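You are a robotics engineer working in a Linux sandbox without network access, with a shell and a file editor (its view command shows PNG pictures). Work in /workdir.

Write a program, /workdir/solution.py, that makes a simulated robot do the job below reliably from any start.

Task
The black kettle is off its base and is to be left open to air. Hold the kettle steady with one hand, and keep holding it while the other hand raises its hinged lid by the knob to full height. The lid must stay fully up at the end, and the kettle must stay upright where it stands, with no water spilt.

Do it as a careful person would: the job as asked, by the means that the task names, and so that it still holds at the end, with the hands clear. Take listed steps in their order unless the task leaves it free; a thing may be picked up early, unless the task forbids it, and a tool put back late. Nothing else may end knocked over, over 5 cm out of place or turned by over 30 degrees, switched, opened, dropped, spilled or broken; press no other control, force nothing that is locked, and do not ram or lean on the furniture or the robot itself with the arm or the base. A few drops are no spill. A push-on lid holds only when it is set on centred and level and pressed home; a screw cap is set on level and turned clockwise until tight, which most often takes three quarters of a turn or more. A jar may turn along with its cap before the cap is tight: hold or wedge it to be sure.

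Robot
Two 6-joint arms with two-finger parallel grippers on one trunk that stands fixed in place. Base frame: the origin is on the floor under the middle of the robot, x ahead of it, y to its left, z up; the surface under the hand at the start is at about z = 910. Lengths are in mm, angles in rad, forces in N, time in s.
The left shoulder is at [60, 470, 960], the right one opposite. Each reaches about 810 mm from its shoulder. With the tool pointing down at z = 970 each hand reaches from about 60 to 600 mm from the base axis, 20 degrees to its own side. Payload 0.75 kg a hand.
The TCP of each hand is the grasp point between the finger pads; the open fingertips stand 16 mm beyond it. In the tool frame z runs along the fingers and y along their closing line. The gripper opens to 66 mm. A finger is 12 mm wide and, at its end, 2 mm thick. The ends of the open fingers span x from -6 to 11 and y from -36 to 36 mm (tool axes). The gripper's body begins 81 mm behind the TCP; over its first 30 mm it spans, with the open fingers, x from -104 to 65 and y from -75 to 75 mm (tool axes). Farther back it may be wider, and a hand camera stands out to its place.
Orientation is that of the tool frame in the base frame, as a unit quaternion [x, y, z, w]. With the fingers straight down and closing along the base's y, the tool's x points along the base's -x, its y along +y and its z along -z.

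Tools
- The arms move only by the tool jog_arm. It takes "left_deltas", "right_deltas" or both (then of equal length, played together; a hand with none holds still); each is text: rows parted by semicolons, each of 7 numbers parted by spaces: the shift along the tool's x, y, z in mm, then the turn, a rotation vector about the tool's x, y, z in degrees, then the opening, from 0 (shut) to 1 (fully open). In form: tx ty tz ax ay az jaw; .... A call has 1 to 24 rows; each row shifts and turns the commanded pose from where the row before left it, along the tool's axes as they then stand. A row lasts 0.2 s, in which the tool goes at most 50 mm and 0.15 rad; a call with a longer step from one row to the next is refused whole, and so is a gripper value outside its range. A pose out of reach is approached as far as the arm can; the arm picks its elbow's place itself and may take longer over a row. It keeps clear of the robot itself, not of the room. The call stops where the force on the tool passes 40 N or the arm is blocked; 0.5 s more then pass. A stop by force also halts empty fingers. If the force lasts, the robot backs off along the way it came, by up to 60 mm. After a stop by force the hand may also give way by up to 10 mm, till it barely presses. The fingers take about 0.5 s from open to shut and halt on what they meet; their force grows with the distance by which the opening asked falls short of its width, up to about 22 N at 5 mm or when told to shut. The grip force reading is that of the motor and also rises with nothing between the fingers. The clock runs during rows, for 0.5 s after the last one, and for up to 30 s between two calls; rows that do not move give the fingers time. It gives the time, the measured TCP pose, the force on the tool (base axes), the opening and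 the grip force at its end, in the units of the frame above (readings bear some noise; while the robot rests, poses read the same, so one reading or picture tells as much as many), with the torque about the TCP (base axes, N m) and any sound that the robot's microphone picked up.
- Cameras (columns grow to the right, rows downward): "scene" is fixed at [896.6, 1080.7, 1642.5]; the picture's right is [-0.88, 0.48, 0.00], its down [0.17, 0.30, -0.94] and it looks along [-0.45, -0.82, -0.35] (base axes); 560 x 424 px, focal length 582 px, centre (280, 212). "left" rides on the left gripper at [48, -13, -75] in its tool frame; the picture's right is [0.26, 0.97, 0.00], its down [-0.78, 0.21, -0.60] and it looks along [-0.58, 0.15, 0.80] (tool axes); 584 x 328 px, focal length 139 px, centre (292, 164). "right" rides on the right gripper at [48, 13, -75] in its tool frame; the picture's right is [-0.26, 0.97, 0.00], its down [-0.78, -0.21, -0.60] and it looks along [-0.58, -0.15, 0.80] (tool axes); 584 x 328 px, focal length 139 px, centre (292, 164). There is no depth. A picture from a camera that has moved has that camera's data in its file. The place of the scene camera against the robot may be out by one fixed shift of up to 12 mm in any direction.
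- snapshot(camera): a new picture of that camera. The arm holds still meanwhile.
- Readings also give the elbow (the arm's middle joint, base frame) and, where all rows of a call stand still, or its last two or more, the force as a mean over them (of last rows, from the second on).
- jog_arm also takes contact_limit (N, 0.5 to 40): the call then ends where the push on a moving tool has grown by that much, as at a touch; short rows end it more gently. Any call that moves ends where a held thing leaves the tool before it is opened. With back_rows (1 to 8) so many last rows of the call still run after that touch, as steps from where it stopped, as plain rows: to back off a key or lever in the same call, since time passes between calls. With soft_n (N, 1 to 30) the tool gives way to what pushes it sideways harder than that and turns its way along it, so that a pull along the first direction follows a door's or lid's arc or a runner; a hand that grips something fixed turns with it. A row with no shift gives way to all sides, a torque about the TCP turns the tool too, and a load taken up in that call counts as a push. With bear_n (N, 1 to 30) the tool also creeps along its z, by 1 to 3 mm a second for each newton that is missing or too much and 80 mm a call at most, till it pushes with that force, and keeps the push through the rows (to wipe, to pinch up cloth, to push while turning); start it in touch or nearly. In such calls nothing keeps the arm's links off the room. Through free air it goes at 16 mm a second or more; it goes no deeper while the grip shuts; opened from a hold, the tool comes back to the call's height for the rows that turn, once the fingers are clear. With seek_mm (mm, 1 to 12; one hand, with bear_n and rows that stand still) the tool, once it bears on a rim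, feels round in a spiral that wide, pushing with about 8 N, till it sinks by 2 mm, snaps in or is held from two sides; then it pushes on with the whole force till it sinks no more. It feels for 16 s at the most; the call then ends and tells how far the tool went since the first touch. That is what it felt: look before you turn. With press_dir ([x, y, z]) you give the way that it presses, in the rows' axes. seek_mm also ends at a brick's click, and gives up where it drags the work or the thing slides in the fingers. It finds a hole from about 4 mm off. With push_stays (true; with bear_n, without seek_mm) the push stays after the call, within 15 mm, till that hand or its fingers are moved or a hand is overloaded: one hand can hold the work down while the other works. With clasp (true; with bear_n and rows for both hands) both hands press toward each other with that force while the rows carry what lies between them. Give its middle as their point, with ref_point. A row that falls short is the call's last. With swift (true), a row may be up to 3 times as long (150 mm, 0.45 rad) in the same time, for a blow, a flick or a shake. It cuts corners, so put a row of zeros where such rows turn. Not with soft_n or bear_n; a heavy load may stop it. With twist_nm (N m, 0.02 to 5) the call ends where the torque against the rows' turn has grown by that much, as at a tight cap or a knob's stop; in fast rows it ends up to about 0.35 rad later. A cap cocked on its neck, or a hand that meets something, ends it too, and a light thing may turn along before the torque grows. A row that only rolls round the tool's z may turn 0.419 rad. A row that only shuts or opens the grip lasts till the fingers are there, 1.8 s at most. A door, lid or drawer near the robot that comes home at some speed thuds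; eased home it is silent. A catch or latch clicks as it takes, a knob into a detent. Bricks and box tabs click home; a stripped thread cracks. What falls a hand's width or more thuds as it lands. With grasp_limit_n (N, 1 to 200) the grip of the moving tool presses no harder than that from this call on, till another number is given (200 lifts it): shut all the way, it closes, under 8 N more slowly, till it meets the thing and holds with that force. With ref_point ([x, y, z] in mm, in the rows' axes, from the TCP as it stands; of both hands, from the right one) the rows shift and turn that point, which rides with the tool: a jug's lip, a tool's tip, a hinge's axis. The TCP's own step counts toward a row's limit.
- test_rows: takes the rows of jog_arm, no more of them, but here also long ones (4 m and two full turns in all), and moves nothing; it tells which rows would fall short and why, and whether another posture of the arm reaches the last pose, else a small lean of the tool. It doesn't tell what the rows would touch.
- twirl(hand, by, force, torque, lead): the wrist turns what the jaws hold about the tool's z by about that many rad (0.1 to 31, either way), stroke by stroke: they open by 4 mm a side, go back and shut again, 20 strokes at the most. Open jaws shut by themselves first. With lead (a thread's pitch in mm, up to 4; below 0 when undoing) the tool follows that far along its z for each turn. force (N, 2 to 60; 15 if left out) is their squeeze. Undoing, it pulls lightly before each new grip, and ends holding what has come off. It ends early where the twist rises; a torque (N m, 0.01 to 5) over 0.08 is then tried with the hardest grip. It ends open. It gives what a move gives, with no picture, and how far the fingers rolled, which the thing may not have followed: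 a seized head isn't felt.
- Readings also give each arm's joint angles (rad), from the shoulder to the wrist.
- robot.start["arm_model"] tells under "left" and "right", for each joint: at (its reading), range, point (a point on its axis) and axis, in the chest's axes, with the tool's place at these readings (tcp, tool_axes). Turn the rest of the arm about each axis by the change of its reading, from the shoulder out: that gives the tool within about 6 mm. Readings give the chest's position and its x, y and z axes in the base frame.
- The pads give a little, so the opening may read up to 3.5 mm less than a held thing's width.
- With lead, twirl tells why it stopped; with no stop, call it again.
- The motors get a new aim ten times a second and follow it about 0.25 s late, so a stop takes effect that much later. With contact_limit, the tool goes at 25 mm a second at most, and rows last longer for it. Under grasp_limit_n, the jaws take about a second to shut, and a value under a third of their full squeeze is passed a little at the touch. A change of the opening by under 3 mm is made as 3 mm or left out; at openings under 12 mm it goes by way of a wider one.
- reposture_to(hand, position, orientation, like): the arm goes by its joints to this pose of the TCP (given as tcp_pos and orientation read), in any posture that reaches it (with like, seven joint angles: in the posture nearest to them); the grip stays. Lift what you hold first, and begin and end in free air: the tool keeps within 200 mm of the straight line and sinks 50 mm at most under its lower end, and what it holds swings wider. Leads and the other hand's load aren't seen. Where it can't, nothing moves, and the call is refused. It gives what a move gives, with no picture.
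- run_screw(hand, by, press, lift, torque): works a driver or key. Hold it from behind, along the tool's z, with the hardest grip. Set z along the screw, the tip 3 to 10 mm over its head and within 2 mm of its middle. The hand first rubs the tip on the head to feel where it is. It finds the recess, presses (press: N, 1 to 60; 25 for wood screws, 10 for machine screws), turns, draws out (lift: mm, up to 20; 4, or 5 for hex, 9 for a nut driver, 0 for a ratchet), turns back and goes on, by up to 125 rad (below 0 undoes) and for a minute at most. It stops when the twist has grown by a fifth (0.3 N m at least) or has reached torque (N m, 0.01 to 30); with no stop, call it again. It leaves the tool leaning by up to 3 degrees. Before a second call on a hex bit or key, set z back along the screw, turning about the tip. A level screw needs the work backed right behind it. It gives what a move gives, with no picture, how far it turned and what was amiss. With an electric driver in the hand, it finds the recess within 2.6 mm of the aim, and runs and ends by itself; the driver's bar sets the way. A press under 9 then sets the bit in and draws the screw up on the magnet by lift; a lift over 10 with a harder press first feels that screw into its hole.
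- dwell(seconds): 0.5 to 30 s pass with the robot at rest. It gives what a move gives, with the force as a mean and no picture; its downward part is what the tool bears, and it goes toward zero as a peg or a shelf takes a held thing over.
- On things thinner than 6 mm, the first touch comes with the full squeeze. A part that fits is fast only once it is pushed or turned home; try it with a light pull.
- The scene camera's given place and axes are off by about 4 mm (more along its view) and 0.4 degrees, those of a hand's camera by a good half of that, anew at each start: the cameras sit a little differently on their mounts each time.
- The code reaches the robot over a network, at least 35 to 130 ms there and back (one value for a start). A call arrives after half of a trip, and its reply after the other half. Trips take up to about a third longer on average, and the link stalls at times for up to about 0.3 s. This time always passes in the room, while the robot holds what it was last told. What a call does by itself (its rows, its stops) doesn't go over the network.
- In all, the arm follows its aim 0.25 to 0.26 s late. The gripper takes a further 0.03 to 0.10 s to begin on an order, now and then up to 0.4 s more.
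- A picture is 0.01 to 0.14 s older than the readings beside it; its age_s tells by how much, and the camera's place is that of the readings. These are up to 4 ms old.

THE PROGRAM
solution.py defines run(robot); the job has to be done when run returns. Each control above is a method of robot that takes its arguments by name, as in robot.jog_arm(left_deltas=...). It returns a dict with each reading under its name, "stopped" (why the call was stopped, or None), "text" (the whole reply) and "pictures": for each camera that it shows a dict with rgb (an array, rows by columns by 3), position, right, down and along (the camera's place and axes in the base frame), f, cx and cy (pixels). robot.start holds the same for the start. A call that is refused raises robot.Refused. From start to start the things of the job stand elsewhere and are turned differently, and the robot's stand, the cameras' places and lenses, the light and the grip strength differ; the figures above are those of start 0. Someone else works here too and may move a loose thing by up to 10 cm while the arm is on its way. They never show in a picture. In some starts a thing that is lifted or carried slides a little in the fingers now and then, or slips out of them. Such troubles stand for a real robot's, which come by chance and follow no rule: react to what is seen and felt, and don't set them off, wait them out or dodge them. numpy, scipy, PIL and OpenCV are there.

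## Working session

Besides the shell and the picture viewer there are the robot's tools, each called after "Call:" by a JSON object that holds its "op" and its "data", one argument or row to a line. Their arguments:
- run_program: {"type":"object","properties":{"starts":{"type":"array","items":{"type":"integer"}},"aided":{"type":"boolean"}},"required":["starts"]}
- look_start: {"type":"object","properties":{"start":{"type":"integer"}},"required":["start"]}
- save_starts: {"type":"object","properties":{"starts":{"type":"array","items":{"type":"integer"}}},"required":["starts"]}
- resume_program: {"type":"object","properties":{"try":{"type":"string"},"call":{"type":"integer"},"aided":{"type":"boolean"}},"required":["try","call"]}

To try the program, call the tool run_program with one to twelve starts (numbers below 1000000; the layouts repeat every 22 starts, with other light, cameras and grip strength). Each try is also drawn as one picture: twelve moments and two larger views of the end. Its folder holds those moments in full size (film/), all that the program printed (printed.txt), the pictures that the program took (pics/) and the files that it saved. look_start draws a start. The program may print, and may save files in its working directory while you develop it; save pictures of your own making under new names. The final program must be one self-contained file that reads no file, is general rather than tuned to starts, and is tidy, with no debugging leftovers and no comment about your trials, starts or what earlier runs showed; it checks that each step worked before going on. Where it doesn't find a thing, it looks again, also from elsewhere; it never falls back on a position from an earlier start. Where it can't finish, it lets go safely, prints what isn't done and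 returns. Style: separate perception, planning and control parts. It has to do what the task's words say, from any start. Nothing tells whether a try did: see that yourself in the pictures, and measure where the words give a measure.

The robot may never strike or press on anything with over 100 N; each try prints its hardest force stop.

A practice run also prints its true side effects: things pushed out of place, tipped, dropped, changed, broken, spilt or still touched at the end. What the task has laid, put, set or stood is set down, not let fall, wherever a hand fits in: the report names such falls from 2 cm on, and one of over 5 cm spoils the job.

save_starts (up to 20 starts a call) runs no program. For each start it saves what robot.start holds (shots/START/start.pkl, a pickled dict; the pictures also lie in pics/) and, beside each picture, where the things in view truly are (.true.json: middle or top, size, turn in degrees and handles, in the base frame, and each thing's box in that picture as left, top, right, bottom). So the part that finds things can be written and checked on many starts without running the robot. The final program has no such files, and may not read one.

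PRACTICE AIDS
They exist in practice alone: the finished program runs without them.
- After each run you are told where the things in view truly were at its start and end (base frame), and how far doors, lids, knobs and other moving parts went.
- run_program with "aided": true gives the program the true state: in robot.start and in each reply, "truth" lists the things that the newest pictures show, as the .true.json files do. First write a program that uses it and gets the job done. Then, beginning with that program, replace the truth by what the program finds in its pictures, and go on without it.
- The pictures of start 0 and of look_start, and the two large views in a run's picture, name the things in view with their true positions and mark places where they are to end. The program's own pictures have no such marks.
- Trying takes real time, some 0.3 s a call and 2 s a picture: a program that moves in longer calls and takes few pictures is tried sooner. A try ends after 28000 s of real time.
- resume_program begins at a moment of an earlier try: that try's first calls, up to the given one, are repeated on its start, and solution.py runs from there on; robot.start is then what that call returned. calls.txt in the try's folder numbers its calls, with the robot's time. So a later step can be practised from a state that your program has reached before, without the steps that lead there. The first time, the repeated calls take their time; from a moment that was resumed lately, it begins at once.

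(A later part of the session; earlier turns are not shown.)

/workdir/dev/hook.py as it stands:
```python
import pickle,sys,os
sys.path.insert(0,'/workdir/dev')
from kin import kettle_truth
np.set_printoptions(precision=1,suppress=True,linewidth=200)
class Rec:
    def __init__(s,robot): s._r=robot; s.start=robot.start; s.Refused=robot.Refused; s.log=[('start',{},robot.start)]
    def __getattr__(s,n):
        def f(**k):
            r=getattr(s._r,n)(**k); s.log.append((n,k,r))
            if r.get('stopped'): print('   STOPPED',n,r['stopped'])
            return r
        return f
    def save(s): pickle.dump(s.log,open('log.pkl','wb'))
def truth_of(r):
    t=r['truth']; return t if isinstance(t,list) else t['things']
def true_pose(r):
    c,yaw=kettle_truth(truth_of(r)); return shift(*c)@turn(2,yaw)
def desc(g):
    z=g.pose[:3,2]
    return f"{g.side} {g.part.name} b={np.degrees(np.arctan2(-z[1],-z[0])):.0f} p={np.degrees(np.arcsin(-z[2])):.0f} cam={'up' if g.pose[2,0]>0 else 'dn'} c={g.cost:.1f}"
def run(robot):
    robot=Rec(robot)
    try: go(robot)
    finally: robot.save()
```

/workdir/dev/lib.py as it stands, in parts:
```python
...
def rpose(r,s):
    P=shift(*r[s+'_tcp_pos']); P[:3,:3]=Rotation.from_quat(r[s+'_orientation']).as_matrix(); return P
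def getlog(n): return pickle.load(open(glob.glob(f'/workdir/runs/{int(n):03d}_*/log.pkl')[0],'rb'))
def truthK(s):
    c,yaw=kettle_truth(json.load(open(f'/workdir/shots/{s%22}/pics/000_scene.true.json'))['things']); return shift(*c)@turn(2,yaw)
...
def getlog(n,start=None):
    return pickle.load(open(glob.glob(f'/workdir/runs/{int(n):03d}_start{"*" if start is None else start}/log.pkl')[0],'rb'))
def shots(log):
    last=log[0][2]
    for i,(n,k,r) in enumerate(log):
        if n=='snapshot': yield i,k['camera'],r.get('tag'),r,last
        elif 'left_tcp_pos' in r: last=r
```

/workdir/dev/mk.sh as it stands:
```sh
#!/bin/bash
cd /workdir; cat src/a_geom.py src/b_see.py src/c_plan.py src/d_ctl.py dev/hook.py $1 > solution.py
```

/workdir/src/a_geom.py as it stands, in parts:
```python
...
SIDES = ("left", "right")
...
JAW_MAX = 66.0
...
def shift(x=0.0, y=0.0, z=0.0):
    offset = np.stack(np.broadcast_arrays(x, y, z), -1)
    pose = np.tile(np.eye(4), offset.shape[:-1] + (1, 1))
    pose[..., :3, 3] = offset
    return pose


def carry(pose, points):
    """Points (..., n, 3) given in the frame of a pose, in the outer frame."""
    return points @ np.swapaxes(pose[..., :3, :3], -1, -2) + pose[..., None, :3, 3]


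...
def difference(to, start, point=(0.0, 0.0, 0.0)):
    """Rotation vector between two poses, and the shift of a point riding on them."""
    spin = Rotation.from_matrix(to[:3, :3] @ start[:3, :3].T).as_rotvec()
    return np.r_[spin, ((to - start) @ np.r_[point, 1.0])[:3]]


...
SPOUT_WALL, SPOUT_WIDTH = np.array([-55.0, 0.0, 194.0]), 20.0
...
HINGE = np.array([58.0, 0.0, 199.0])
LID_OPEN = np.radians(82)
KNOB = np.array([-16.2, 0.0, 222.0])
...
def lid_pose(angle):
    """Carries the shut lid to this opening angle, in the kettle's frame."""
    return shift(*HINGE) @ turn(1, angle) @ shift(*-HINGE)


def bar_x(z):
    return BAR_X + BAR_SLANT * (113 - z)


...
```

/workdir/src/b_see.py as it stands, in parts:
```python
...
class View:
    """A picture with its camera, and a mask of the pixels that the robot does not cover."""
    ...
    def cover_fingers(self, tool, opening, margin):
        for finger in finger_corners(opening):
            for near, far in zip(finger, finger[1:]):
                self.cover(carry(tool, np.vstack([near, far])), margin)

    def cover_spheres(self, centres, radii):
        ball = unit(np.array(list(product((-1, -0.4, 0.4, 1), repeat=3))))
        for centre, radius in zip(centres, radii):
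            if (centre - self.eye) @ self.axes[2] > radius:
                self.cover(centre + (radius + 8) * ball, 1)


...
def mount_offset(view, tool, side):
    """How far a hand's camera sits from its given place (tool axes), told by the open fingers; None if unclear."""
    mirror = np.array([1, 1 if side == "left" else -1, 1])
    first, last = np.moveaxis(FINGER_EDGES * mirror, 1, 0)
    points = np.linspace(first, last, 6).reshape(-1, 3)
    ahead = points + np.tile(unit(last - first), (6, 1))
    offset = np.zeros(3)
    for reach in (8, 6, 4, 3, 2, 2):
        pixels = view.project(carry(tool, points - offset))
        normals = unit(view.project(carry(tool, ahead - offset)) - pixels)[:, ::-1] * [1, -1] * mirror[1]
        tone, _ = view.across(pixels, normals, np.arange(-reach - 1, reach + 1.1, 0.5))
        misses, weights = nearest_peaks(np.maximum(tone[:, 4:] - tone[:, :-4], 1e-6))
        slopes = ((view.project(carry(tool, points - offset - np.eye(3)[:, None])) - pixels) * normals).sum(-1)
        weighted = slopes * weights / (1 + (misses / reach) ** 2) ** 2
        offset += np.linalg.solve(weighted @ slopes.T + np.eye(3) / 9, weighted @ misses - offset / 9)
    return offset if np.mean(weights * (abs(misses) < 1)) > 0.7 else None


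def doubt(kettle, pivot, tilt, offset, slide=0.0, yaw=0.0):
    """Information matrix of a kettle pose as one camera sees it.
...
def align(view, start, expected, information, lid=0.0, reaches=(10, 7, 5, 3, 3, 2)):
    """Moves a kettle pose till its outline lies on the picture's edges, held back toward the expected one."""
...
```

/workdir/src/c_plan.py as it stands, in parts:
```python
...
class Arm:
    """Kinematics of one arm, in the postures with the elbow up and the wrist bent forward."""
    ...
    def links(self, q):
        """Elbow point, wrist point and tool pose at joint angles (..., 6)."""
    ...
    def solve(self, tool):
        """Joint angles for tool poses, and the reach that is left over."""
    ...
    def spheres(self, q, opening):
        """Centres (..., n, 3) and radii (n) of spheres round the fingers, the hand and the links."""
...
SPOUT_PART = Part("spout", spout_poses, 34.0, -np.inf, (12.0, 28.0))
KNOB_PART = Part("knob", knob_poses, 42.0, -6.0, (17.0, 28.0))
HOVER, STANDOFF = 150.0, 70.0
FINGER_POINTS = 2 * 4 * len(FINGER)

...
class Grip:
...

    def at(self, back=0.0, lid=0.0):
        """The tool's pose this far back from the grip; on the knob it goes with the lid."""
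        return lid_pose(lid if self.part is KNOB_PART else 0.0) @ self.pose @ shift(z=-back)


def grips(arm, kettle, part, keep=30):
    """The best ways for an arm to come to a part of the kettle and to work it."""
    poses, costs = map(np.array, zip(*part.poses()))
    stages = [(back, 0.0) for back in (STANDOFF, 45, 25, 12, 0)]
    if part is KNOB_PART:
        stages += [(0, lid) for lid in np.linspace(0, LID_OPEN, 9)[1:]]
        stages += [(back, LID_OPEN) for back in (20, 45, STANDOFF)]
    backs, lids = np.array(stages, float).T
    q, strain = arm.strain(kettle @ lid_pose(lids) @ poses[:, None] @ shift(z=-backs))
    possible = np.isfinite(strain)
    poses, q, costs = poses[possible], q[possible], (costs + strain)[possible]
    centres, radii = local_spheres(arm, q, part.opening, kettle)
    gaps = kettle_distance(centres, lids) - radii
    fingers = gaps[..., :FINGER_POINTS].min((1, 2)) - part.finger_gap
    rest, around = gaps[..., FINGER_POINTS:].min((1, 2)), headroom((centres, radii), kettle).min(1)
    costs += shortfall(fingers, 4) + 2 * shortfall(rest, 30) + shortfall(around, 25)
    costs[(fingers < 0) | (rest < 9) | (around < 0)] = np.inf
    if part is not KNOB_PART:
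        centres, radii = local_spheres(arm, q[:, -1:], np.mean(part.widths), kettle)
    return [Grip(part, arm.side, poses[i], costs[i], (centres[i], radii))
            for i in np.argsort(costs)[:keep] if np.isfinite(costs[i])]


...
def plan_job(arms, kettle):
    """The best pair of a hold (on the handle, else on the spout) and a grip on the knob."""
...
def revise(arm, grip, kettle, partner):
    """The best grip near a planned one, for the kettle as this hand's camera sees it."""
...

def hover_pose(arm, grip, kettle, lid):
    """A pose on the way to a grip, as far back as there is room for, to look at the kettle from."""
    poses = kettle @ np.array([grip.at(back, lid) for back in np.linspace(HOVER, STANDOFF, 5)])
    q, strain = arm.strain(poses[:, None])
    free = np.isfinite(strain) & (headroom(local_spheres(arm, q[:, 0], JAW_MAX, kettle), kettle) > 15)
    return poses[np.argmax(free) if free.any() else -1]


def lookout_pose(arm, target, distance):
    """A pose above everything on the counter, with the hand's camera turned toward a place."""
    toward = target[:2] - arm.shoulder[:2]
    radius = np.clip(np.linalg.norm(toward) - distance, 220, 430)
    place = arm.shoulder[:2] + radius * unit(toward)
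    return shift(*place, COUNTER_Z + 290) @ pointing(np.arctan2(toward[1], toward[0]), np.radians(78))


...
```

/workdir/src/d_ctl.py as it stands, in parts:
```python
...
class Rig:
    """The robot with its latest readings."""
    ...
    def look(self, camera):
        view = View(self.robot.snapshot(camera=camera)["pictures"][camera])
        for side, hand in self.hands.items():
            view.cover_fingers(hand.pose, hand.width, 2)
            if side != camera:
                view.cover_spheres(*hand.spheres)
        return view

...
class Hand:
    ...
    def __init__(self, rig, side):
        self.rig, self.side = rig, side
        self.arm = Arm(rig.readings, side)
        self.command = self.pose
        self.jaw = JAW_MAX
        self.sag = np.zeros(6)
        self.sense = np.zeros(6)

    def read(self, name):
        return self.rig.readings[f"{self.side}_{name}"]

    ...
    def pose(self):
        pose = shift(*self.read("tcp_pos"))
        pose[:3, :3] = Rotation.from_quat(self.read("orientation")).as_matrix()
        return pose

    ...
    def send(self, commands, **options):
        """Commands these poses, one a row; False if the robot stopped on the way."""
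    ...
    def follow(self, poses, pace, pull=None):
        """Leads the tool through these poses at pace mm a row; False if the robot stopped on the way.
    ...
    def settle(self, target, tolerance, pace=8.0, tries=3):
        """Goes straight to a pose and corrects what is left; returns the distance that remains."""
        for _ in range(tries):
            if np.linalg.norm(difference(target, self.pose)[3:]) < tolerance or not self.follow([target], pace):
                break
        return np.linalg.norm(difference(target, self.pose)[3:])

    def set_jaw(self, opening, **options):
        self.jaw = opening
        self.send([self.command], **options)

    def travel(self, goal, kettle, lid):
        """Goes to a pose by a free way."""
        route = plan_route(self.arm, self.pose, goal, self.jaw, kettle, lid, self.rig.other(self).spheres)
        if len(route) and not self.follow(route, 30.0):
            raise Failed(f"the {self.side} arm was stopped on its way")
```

View /workdir/dev/m.png

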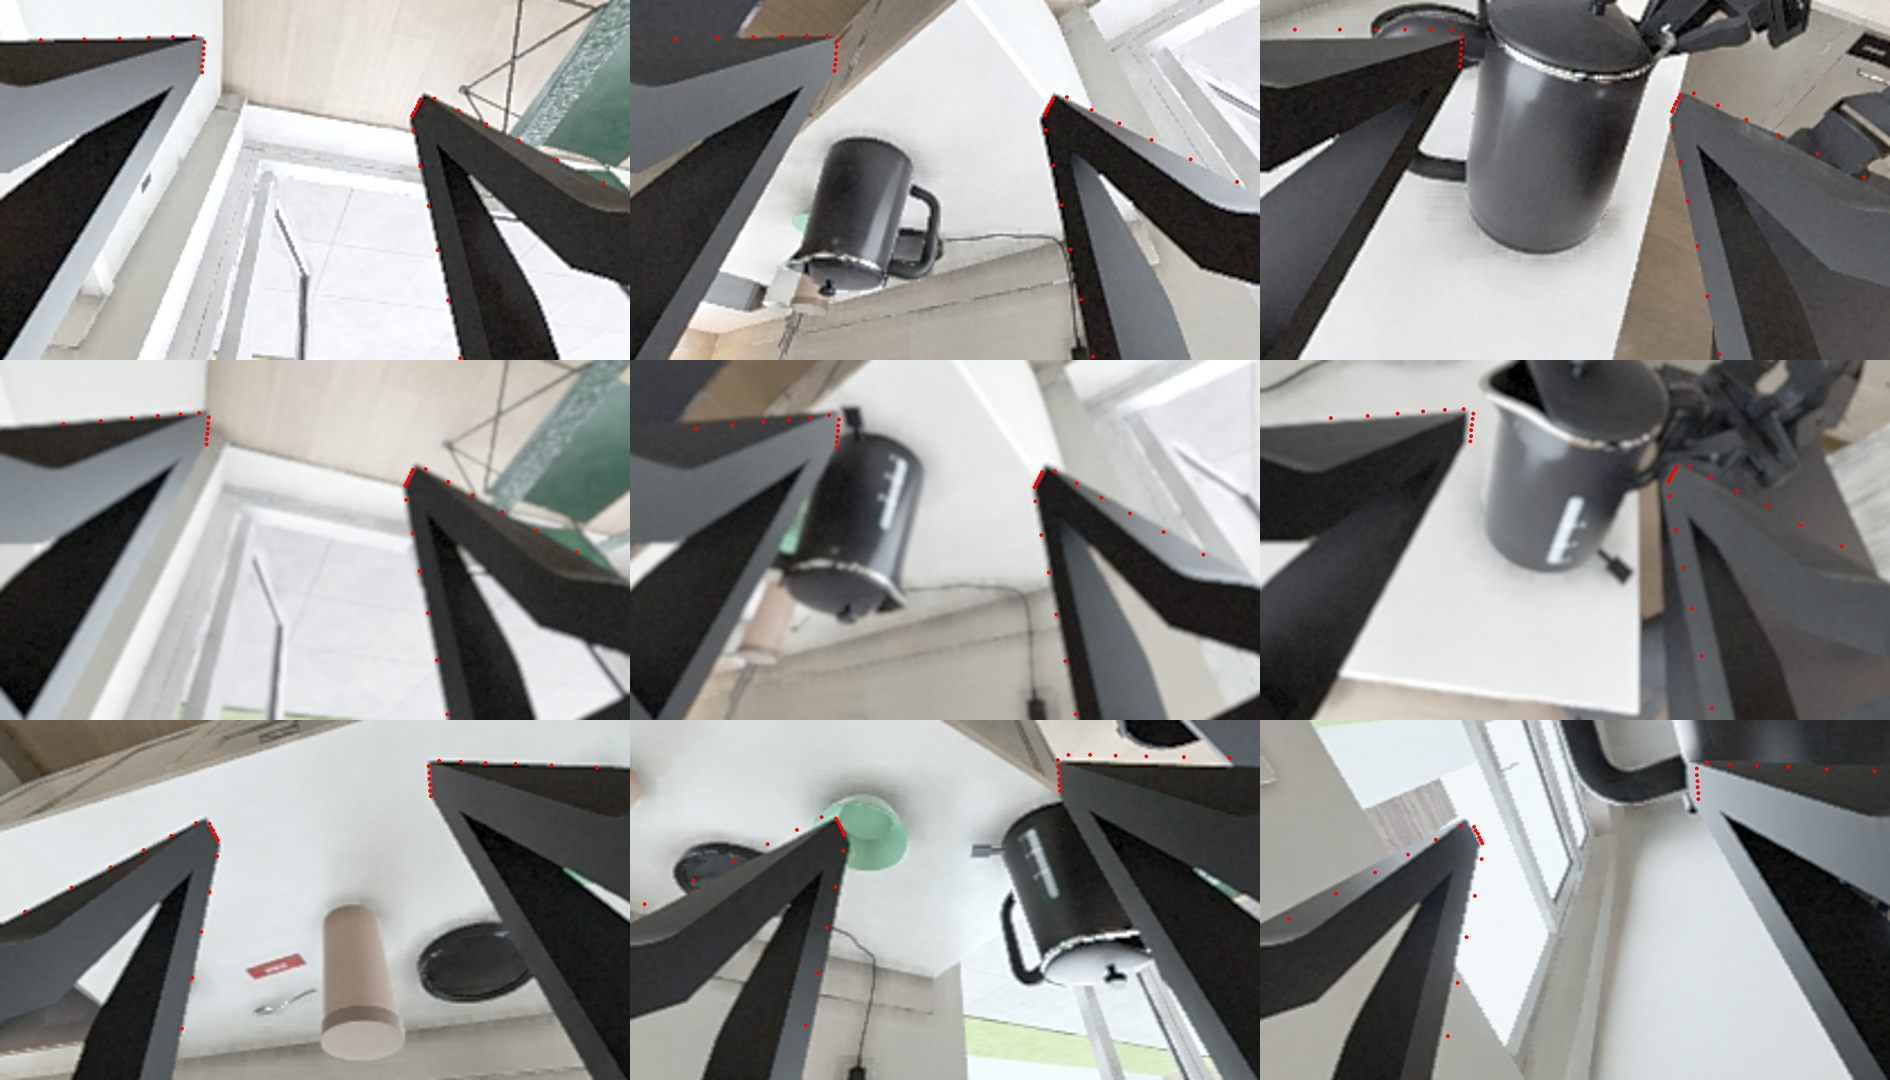

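```bash
cd /workdir && cat > dev/t11.py <<'EOF'
exec(open('/workdir/dev/lib.py').read())
def mkview(r,cam,last,arms,off):
    V=View(r['pictures'][cam])
    if cam!='scene': V.eye=V.eye+rpose(last,cam)[:3,:3]@off[cam]
    for s in SIDES:
        T=rpose(last,s); V.cover_fingers(T,last[s+'_gripper_width'],2)
        if s!=cam: V.cover_spheres(*arms[s].spheres(arms[s].solve(T)[0],last[s+'_gripper_width']))
    return V
if __name__=='__main__':
  for run,s in [(14,s) for s in (7,22,23,24,25,26,27,28)]+[(12,19)]:
    log=getlog(run,s); st=log[0][2]; K=truthK(s); arms={x:Arm(st,x) for x in SIDES}
    head=open(f'/workdir/runs/{run:03d}_start{s}/printed.txt').readline().split('|')
    for use in (0,1):
        off={x:use*mount_offset(View(st['pictures'][x]),rpose(st,x),x) for x in SIDES}
        for h in head:
            side,part=h.split()[:2]; out=[]
            pt={'knob':KNOB,'spout':SPOUT_WALL,'handle':np.array([bar_x(128),0,128])}[part]
            for i,cam,tag,r,last in shots(log):
                if cam==side and tag in('hover','b70','b25','b0','closed'):
                    V=mkview(r,cam,last,arms,off); T=rpose(last,side)
                    if tag=='hover': E=align(V,K,K,doubt(K,T[:3,3],3.5,4),reaches=(16,16,14,10,7,5,3,3,2))
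                    else:
                        E2=align(V,E,E,doubt(E,T[:3,3],1.5,3 if tag=='b70' else 2),reaches=(10,7,5,3,2) if tag=='b70' else (7,5,3,2))
                        out.append(T[:3,:3].T@difference(E2,E,pt)[3:]); E=E2
            print(s,use,f'{side:5} {part:6}','updates',*out,'| part in tool',carry(np.linalg.inv(T)@E,pt[None])[0],'w',last[side+'_gripper_width'])
EOF
python dev/t11.py
```

```text
7 0 right spout  updates [ 2.1 -2.4 -1.1] [ 1.  -0.8 -0.7] [ 0.  -1.1  0.3] [-0.4 -0.3 -0. ] | part in tool [1.7 9.4 6. ] w 65.9
7 0 left  knob   updates [ 0.9  0.3 -0.9] [1.3 0.  0.2] [ 1.  -0.8  0.2] [-0.7  0.7  0.6] | part in tool [4.1 0.8 0.8] w 65.5
7 1 right spout  updates [ 2.1 -2.4 -1. ] [ 1.  -0.8 -0.8] [ 0.1 -1.1  0.3] [-0.4 -0.3 -0. ] | part in tool [ 1.5 10.   6.5] w 65.9
7 1 left  knob   updates [ 0.8  0.8 -0.7] [1.  0.3 0.3] [ 1.1 -1.2  0.6] [-0.4  0.2  0.3] | part in tool [-1.3  2.4  4.7] w 65.5
22 0 left  spout  updates [ 2.9  2.3 -1.1] [ 1.9  0.4 -0.4] [-0.1 -1.4  0.8] [ 0.5 -0.4  1.4] | part in tool [ -0.3 -10.7   8.8] w 66.0
22 0 right knob   updates [-0.9  0.3 -1. ] [-0.8 -0.8  0.4] [ 0.2  0.3 -0.6] [-0.2 -0.8  0.5] | part in tool [ 3.6 -5.9  0. ] w 66.0
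22 1 left  spout  updates [ 2.8  2.4 -1.1] [ 1.8  0.3 -0.4] [-0.1 -1.7  1.6] [ 0.4 -0.2  0.7] | part in tool [-0.5 -8.5  8.4] w 66.0
22 1 right knob   updates [-1.   0.7 -1. ] [-1.5  0.6 -0.5] [ 1.2 -1.5 -0.4] [-0.2 -0.4  0.3] | part in tool [ 5.6 -1.2 -2.3] w 66.0
23 0 right spout  updates [ 1.3 -1.8 -0.7] [ 0.7 -0.4  0.1] [ 0.7 -1.2 -0.3] [-0.1 -0.9  0.6] | part in tool [-0.2 -9.   7.2] w 66.0
23 0 left  knob   updates [ 2.5 -1.6 -1. ] [ 1.4 -0.2 -0.3] [-0.1 -0.5  0.6] [-1.4  0.3 -0.9] | part in tool [ 1.6  0.7 -0.9] w 66.0
23 1 right spout  updates [ 1.5 -2.  -0.8] [ 0.3 -1.3  0.3] [ 1.5 -0.7  0.1] [-0.1 -0.7  0.5] | part in tool [ 2.8 -8.8  6.7] w 66.0
23 1 left  knob   updates [ 2.5 -1.5 -1.3] [ 1.3 -0.5 -0.2] [-0.1 -0.3  0.5] [-2.2 -0.  -0.9] | part in tool [ 1.9  2.5 -2.3] w 66.0
24 0 left  spout  updates [ 1.9 -5.2 -0.9] [ 0.7 -0.8 -0.4] [-0.5 -0.  -0.3] [ 0.   0.  -0.4] | part in tool [-0.  -3.7  8.1] w 66.0
24 0 right knob   updates [ 0.  -1.5 -0.9] [-0.7 -0.4  0.4] [-0.9 -0.   0.6] [-0.7 -0.2  0.4] | part in tool [ 3.2 -2.8 -1.5] w 66.0
24 1 left  spout  updates [ 1.8 -5.  -0.7] [ 0.8 -0.9 -0.3] [-0.2 -0.4  0.1] [-0.2  0.1 -0.7] | part in tool [ 1.6 -4.  11.1] w 66.0
24 1 right knob   updates [-0.1 -1.4 -0.5] [-0.7  0.5  0.3] [-0.3  1.   0.2] [ 0.1 -0.   0.1] | part in tool [ 1.1 -0.2 -1.9] w 66.0
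25 0 right handle updates [-0.1 -2.3  3. ] [0.1 1.9 0.7] [-0.5  0.7  0. ] [-0.9  0.4  0.6] | part in tool [-12.5   1.3   1.1] w 66.0
25 0 left  knob   updates [ 0.1 -0.1 -2.5] [ 0.6  0.4 -0.8] [-0.4  1.3  1.2] [0.1 0.2 0.4] | part in tool [ 4.6 -1.1  0.5] w 66.0
25 1 right handle updates [-0.2 -2.   3.2] [0.1 1.8 0.9] [-0.5  0.6  0.2] [-0.9  0.3  0.5] | part in tool [-11.3  -0.1   0.8] w 66.0
25 1 left  knob   updates [ 0.1 -0.1 -2.5] [ 0.6  0.5 -0.8] [-0.4  1.2  1.3] [0.2 0.2 0.4] | part in tool [ 5.3 -1.2  1.6] w 66.0
26 0 left  handle updates [-0.7  1.2 -0.8] [-0.2  0.6 -0.3] [-0.1  0.5 -0.1] [-0.2 -0.1 -0.2] | part in tool [-11.7   0.3  -1.3] w 66.0
26 0 right knob   updates [ 1.4  1.  -0.9] [ 0.7 -1.  -0. ] [ 0.  -0.9 -2.3] [ 0.2  0.5 -0.4] | part in tool [ 2.1 -0.7  2. ] w 65.8
26 1 left  handle updates [-0.8  1.  -0.3] [-0.2  0.6 -0.3] [-0.1  0.5 -0.1] [-0.2 -0.1 -0.1] | part in tool [-12.8   1.3   1.7] w 66.0
26 1 right knob   updates [ 1.7  1.3 -0.9] [ 0.3 -1.1  0.3] [-0.1 -1.  -2.2] [ 0.1  0.3 -0.3] | part in tool [ 1.3 -1.1  3.3] w 65.8
27 0 right handle updates [ 0.2  1.  -2.6] [ 0.6  0.7 -2. ] [ 0.6  0.3 -0.9] [ 0.   0.3 -0.4] | part in tool [10.   0.5  4.5] w 66.0
27 0 left  knob   updates [-2.7  1.9  0.2] [-1.6  0.5  0.2] [-0.3  0.4 -0.1] [-0.9  1.1  0.6] | part in tool [ 2.8  1.1 -0.2] w 66.0
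27 1 right handle updates [ 0.1  1.2 -1.9] [ 1.1  0.8 -1.8] [ 1.   0.4 -0.8] [ 0.  -0.  -0.3] | part in tool [ 8.3 -2.3  9.6] w 66.0
27 1 left  knob   updates [-2.6  2.1 -0.1] [-1.5  0.5  0.2] [ 0.8  1.  -0.1] [-0.7 -0.7  0.3] | part in tool [ 4.3  0.3 -3.9] w 66.0
28 0 right handle updates [ 1.  -3.4  4.6] [0.2 1.7 0.5] [ 0.2 -0.8 -0.2] [-0.2 -0.7  0.7] | part in tool [-9.8 -3.   0.1] w 65.8
28 0 left  knob   updates [-0.7  0.6  0.5] [ 0.1  1.2 -0. ] [-0.4  0.3 -0.6] [-0.1 -0.1 -0.3] | part in tool [ 2.8  0.6 -1. ] w 66.1
28 1 right handle updates [ 0.7 -3.   4.6] [0.6 1.1 0.4] [ 0.2 -0.   0.3] [-0.3 -0.3  0.9] | part in tool [-8.1 -0.6  0.3] w 65.8
28 1 left  knob   updates [-0.7  0.3 -0.1] [-0.1  1.2  0.1] [-0.  -0.2 -0.8] [-0.3  0.2 -0.3] | part in tool [ 4.  -2.  -6.1] w 66.1
19 0 right spout  updates [ 1.1  2.5 -1.7] [ 0.4  1.2 -1.3] [ 0.4  0.4 -0.5] [ 0.6 -0.1 -1.1] | part in tool [1.9 8.6 4.6] w 66.0
19 0 left  knob   updates [ 3.1  0.3 -2. ] [ 0.5 -0.9  0.1] [ 0.5  0.4 -1.3] [-0.1  0.1 -0.5] | part in tool [-1.6  0.9  1.2] w 66.0
19 1 right spout  updates [ 0.8  2.5 -1.4] [ 0.8  1.3 -1.3] [ 0.4  0.7 -0.4] [ 0.7 -0.  -0.1] | part in tool [3.2 8.7 6.7] w 66.0
19 1 left  knob   updates [ 3.   0.2 -1.7] [ 0.4 -0.9  0.2] [ 0.5  0.3 -1.1] [ 0.  -0.1 -0.5] | part in tool [-3.2  2.7  4.5] w 66.0
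```

```bash
cd /workdir && grep -hE '^(6|15) ang' runs/014_start*/printed.txt | cut -c1-110; python - <<'EOF'
s=open('src/b_see.py').read()
s=s.replace('''    """How far a hand's camera sits from its given place (tool axes), told by the open fingers; None if unclear."""''','''    """How far a hand's camera sits from its given place (tool axes), as far as the open fingers tell."""''')
s=s.replace("    return offset if np.mean(weights * (abs(misses) < 1)) > 0.7 else None","    return offset * (np.mean(weights * (abs(misses) < 1)) > 0.7)")
open('src/b_see.py','w').write(s)

s=open('src/d_ctl.py').read()
s=s.replace('''        for side, hand in self.hands.items():
            view.cover_fingers(hand.pose, hand.width, 2)
''','''        if camera in self.hands:
            view.eye += self.hands[camera].pose[:3, :3] @ self.hands[camera].mount
        for side, hand in self.hands.items():
            view.cover_fingers(hand.pose, hand.width, 2)
''')
s=s.replace('''        self.sense = np.zeros(6)

''','''        self.sense = np.zeros(6)
        self.mount = mount_offset(View(rig.readings["pictures"][side]), self.pose, side)

''')
s=s.replace('''    def set_jaw(self''','''    def relax(self):
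        """Takes the load off: the command goes to the middle of the joints' play round where the tool is."""
        self.sense = np.zeros(6)
        self.send([self.arm.links(self.joints + self.sag)[2]])

    def set_jaw(self''')
open('src/d_ctl.py','w').write(s)

s=open('src/c_plan.py').read()
s=s.replace('''    def at(self, back=0.0, lid=0.0):
        """The tool's pose this far back from the grip; on the knob it goes with the lid."""
        return lid_pose(lid if self.part is KNOB_PART else 0.0) @ self.pose @ shift(z=-back)
''','''    def at(self, back=0.0):
        """The tool's pose this far back from the grip."""
        return self.pose @ shift(z=-back)
''')
s=s.replace('''    stages = [(back, 0.0) for back in (STANDOFF, 45, 25, 12, 0)]
    if part is KNOB_PART:
        stages += [(0, lid) for lid in np.linspace(0, LID_OPEN, 9)[1:]]
        stages += [(back, LID_OPEN) for back in (20, 45, STANDOFF)]
    backs, lids = np.array(stages, float).T
    q, strain = arm.strain(kettle @ lid_pose(lids) @ poses[:, None] @ shift(z=-backs))
''','''    stages = [(0, 0, back) for back in (STANDOFF, 45, 25, 12, 0)]
    if part is KNOB_PART:
        stages += [(lid, 0, 0) for lid in np.linspace(0, LID_OPEN, 9)[1:]]
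        stages += [(LID_OPEN, *step) for step in OFF_KNOB]
    lids, rises, backs = np.array(stages, float).T
    q, strain = arm.strain(kettle @ lid_pose(lids) @ shift(z=rises) @ poses[:, None] @ shift(z=-backs))
''')
s=s.replace('''HOVER, STANDOFF = 150.0, 70.0
''','''HOVER, STANDOFF, NEAR = 150.0, 70.0, 35.0
# The way off the knob: away from the lid's face and back along the fingers.
OFF_KNOB = ((16.0, 6.0), (20.0, 30.0), (20.0, STANDOFF))
''')
s=s.replace('''def hover_pose(arm, grip, kettle, lid):''','def hover_pose(arm, grip, kettle):').replace("grip.at(back, lid) for back in np.linspace(HOVER","grip.at(back) for back in np.linspace(HOVER")
open('src/c_plan.py','w').write(s)
EOF
cat dev/t6.py; python dev/t6.py
```

```text
6 ang 1.1 r 77.7 v 0.4 w 19.2 F [-6.8 21.7  2. ] 18.1 (0.1, ([469.0, -10.0, 1008.0], -59.0, 0))
15 ang 11.3 r 77.4 v 1.1 w 19.1 F [-5.2 22.6  1.6] 18.1 
6 ang 2.3 r 77.8 v 1.3 w 20.4 F [-23.3 -14.3   1.6] 18.3 (0.7, ([494.0, -33.0, 1008.0], 87.0, 0))
15 ang 14.2 r 78.5 v 0.5 w 20.1 F [-17.7 -11.1  -0.9] 17.1 
6 ang -0.1 r 77.4 v 0.3 w 20.1 F [-20.5  11.8   0.8] 14.3 (0.1, ([506.0, -74.0, 1008.0], -87.0, 0))
15 ang 7.6 r 76.7 v 0.8 w 19.8 F [-23.8  16.8  -0.5] 14.3 
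6 ang 0.6 r 77.1 v 0.3 w 21.6 F [-4.   1.1 -9.9] 20.4 (0.2, ([375.0, -48.0, 1008.0], -155.0, 0))
15 ang 11.8 r 78.0 v 0.6 w 21.3 F [-4.5  5.2 -8.1] 20.4 
6 ang 5.5 r 77.6 v 0.6 w 21.2 F [ -1.6 -20.8   0.1] 22.4 (5.7, ([452.0, 73.0, 1008.0], 147.0, 0))
15 ang 14.3 r 77.7 v 0.5 w 21.1 F [-1.5  2.3  2.2] 22.4 
6 ang 1.5 r 75.8 v -1.3 w 19.3 F [-16.9   7.5  -6.9] 23.1 (0.1, ([429.0, 46.0, 1008.0], 1.0, 1))
15 ang 12.3 r 76.3 v -1.4 w 19.2 F [-21.3  10.   -7.2] 22.9 
6 ang 1.2 r 78.4 v -1.3 w 19.2 F [-2.8 -5.5  0.1] 18.9 (0.1, ([374.0, -111.0, 1008.0], -156.0, 0))
15 ang 11.3 r 79.3 v -0.4 w 19.2 F [-3.1 19.7  1.5] 18.9 
6 ang 0.8 r 76.8 v -1.0 w 22.2 F [-5.7 31.1 -1. ] 16.9 (0.0, ([483.0, -140.0, 1008.0], 34.0, 0))
15 ang 13.7 r 76.9 v -0.9 w 21.9 F [-4.3  9.8 -5.8] 16.9 
exec(open('/workdir/dev/lib.py').read())
exec(open('/workdir/dev/hook.py').read())
st=pickle.load(open('/workdir/shots/0/start.pkl','rb')); arms={s:Arm(st,s) for s in SIDES}
def spare(g,K): 
    return min(arms[g.side].solve(K@g.at(0,l))[1] for l in np.linspace(0,LID_OPEN,9))
for s in range(22):
    K=truthK(s); t=time.time()
    try:
        h,l=plan_job(arms,K); print(s,desc(h),f'sp={spare(h,K):.0f} |',desc(l),f'sp={spare(l,K):.0f} gap {gap_between(h.swept,l.swept).min():.0f} t={time.time()-t:.2f}')
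    except Failed: print(s,'none')Traceback (most recent call last):
  File "/workdir/dev/t6.py", line 9, in <module>
    h,l=plan_job(arms,K); print(s,desc(h),f'sp={spare(h,K):.0f} |',desc(l),f'sp={spare(l,K):.0f} gap {gap_between(h.swept,l.swept).min():.0f} t={time.time()-t:.2f}')
                                                ~~~~~^^^^^
  File "/workdir/dev/t6.py", line 5, in spare
    return min(arms[g.side].solve(K@g.at(0,l))[1] for l in np.linspace(0,LID_OPEN,9))
  File "/workdir/dev/t6.py", line 5, in <genexpr>
    return min(arms[g.side].solve(K@g.at(0,l))[1] for l in np.linspace(0,LID_OPEN,9))
                                    ~~~~^^^^^
TypeError: Grip.at() takes from 1 to 2 positional arguments but 3 were given
```

```bash
cd /workdir && sed -i 's/K@g.at(0,l))/K@lid_pose(l*(g.part is KNOB_PART))@g.pose)/' dev/t6.py && python dev/t6.py
```

```text
0 left spout b=-180 p=48 cam=dn c=2.2 sp=110 | right knob b=-60 p=26 cam=up c=0.6 sp=86 gap 13 t=0.48
1 right spout b=-180 p=48 cam=dn c=2.2 sp=59 | left knob b=65 p=14 cam=up c=0.9 sp=42 gap 13 t=0.21
2 left spout b=-167 p=39 cam=dn c=2.9 sp=41 | right knob b=-85 p=14 cam=up c=0.2 sp=78 gap 12 t=0.26
3 right handle b=-0 p=10 cam=dn c=0.0 sp=291 | left knob b=-115 p=20 cam=up c=0.0 sp=62 gap 68 t=0.31
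4 left handle b=-30 p=10 cam=dn c=0.1 sp=310 | right knob b=65 p=20 cam=up c=0.1 sp=55 gap 50 t=0.28
5 right handle b=-100 p=10 cam=dn c=1.1 sp=53 | left knob b=65 p=14 cam=up c=0.3 sp=58 gap 40 t=0.18
6 left handle b=-50 p=10 cam=up c=0.2 sp=65 | right knob b=75 p=20 cam=up c=0.0 sp=119 gap 71 t=0.28
7 right spout b=-180 p=48 cam=dn c=2.2 sp=181 | left knob b=75 p=9 cam=up c=4.3 sp=17 gap 10 t=0.19
8 right handle b=40 p=10 cam=dn c=0.1 sp=71 | left knob b=-60 p=20 cam=up c=0.1 sp=55 gap 45 t=0.30
9 right spout b=-167 p=39 cam=dn c=3.0 sp=38 | left knob b=65 p=20 cam=up c=0.0 sp=59 gap 15 t=0.20
10 right spout b=-180 p=48 cam=dn c=2.2 sp=93 | left knob b=65 p=20 cam=up c=0.0 sp=49 gap 14 t=0.24
11 right spout b=-180 p=48 cam=dn c=2.2 sp=110 | left knob b=65 p=26 cam=up c=0.0 sp=51 gap 14 t=0.29
12 left handle b=-10 p=10 cam=dn c=0.0 sp=215 | right knob b=75 p=14 cam=up c=0.2 sp=54 gap 48 t=0.20
13 left handle b=-20 p=10 cam=dn c=0.0 sp=211 | right knob b=70 p=20 cam=up c=0.0 sp=110 gap 53 t=0.23
14 right handle b=20 p=10 cam=dn c=0.0 sp=60 | left knob b=-60 p=14 cam=up c=0.7 sp=39 gap 39 t=0.24
15 right spout b=-180 p=48 cam=dn c=2.2 sp=79 | left knob b=65 p=26 cam=up c=0.0 sp=59 gap 14 t=0.29
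16 right spout b=-180 p=48 cam=dn c=2.2 sp=102 | left knob b=65 p=26 cam=up c=0.2 sp=126 gap 14 t=0.54
17 right handle b=10 p=10 cam=dn c=0.0 sp=244 | left knob b=-75 p=9 cam=up c=0.6 sp=60 gap 53 t=0.37
18 left handle b=-10 p=10 cam=dn c=0.0 sp=213 | right knob b=70 p=20 cam=up c=0.0 sp=112 gap 42 t=0.24
19 right spout b=-180 p=48 cam=dn c=2.2 sp=114 | left knob b=65 p=26 cam=up c=0.0 sp=58 gap 14 t=0.29
20 left spout b=-180 p=40 cam=dn c=2.5 sp=53 | right knob b=-65 p=26 cam=up c=0.2 sp=109 gap 15 t=0.31
21 right spout b=-180 p=48 cam=dn c=2.2 sp=64 | left knob b=65 p=33 cam=up c=0.3 sp=110 gap 14 t=0.44
```

```bash
cd /workdir && cat > dev/exp8.py <<'EOF'
def go(robot):
    rig=Rig(robot); K=true_pose(robot.start)
    n=int(os.getcwd().split('start')[-1]); RELEASE={30:64,31:70,32:74,33:77,34:79,35:80.5}.get(n)
    def tr():
        r=robot.snapshot(camera='scene'); T=truth_of(r)
        l=[x for x in T if x['name']=='kettle lid']; k=[x for x in T if x['name']=='kettle']
        return (l[0]['now'] if l else None, (k[0]['centre'][:2],k[0]['yaw'],k[0]['tilt']) if k else None)
    def look(cam,tag):
        v=rig.look(cam); robot.log[-1][2]['tag']=tag; return v
    G=np.array([450,-20.])
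    for h in rig.hands.values():
        h.follow([lookout_pose(h.arm,G,300)],30)
    for cam in ('left','right','scene'): look(cam,'survey')
    hold,lift=plan_job(rig.arms,K); print(desc(hold),'|',desc(lift))
    def take(g,partner):
        h=rig.hands[g.side]
        h.travel(hover_pose(h.arm,g,K),K,0)
        v=look(g.side,'hover')
        E=align(v,K,K,doubt(K,h.pose[:3,3],3.5,4),reaches=(16,16,14,10,7,5,3,3,2))
        g=revise(h.arm,g,E,partner)
        h.travel(E@g.at(STANDOFF),E,0)
        lefts=[]
        for back in (STANDOFF,NEAR,0):
            if back==NEAR: h.set_jaw(g.part.opening)
            if back==0:
                if g.part is SPOUT_PART: lefts.append(h.settle(E@g.at(NEAR-6),2.5,tries=2))
                sag=h.sag
            lefts.append(h.settle(E@g.at(back),3 if back else 2,tries=1 if back else 2))
            v=look(g.side,f'b{back:.0f}')
            E=align(v,E,E,doubt(E,h.pose[:3,3],1.5,3 if back==STANDOFF else 2),reaches=(10,7,5,3,2) if back==STANDOFF else (7,5,3,2))
        h.settle(E@g.at(0),2,tries=1)
        p=h.pose; h.set_jaw(0); h.sag=sag; p2=h.pose; h.relax()
        print(np.array(lefts),'err',(np.linalg.inv(E@g.at(0))@p)[:3,3],'w',h.width,(np.linalg.inv(p)@p2)[:3,3],'relax',(np.linalg.inv(p2)@h.pose)[:3,3],tr()); look(g.side,'closed')
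        return h,E,g
    hh,Eh,hold=take(hold,lift)
    lh,El,lift=take(lift,hold)
    grip=np.linalg.inv(El)@lh.pose
    def ang():
        p=carry(np.linalg.inv(El)@lh.pose@np.linalg.inv(grip),KNOB[None])[0]-HINGE
        return np.degrees(np.arctan2(p[2],-p[0])-np.arctan2(23,74.2))
    out=[]
    def to(a):
        ok=lh.follow([El@lid_pose(np.radians(a))@grip],5,pull=np.zeros(3)); t=tr(); out.append(f'{a:.0f}:{ang():.1f}/{t[0]}'); return t[0]
    for a in (6,12,20,32,45,56): t=to(a)
    if RELEASE:
        while t<RELEASE-0.5 and a<95: a+=min(max(RELEASE-t,1),8); t=to(a)
    else:
        for a in (66,75,80,84,87,90,93):
            to(a)
            if ang()>87.5: break
    print(*out,tr()); look('left','top'); look('right','top')
    p=lh.pose; lh.set_jaw(lift.part.opening); print('opened',(np.linalg.inv(El)[:3,:3]@difference(lh.pose,p)[3:]),tr(),end=' '); robot.dwell(seconds=2); print(tr()[0])
    p=lh.pose; nrm=(El@lid_pose(LID_OPEN))[:3,2]
    for rise,back in OFF_KNOB:
        T=shift(*rise*nrm)@p@shift(z=-back); lh.follow([T],8); print((np.linalg.inv(El)[:3,:3]@difference(lh.pose,T)[3:]),tr()[0],end=' ')
    lh.set_jaw(JAW_MAX); look(lift.side,'back'); look(hold.side,'held'); up=tr()[0]>60
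    lh.travel(lookout_pose(lh.arm,K[:3,3],300),K,LID_OPEN); look(lift.side,'watch'); look('scene','watch')
    p=hh.pose; hh.set_jaw(56 if up and hold.part is SPOUT_PART else hold.part.opening); print('\nholder opened',difference(hh.pose,p)[3:],end=' ')
    T=p@shift(z=-STANDOFF); hh.follow([T],10); print(difference(hh.pose,T)[3:],tr()); hh.set_jaw(JAW_MAX); look(hold.side,'back')
    hh.travel(lookout_pose(hh.arm,K[:3,3],300),K,LID_OPEN)
    for cam in ('left','right','scene'): look(cam,'end')
EOF
bash dev/mk.sh dev/exp8.py
```

```text
(no output)
```

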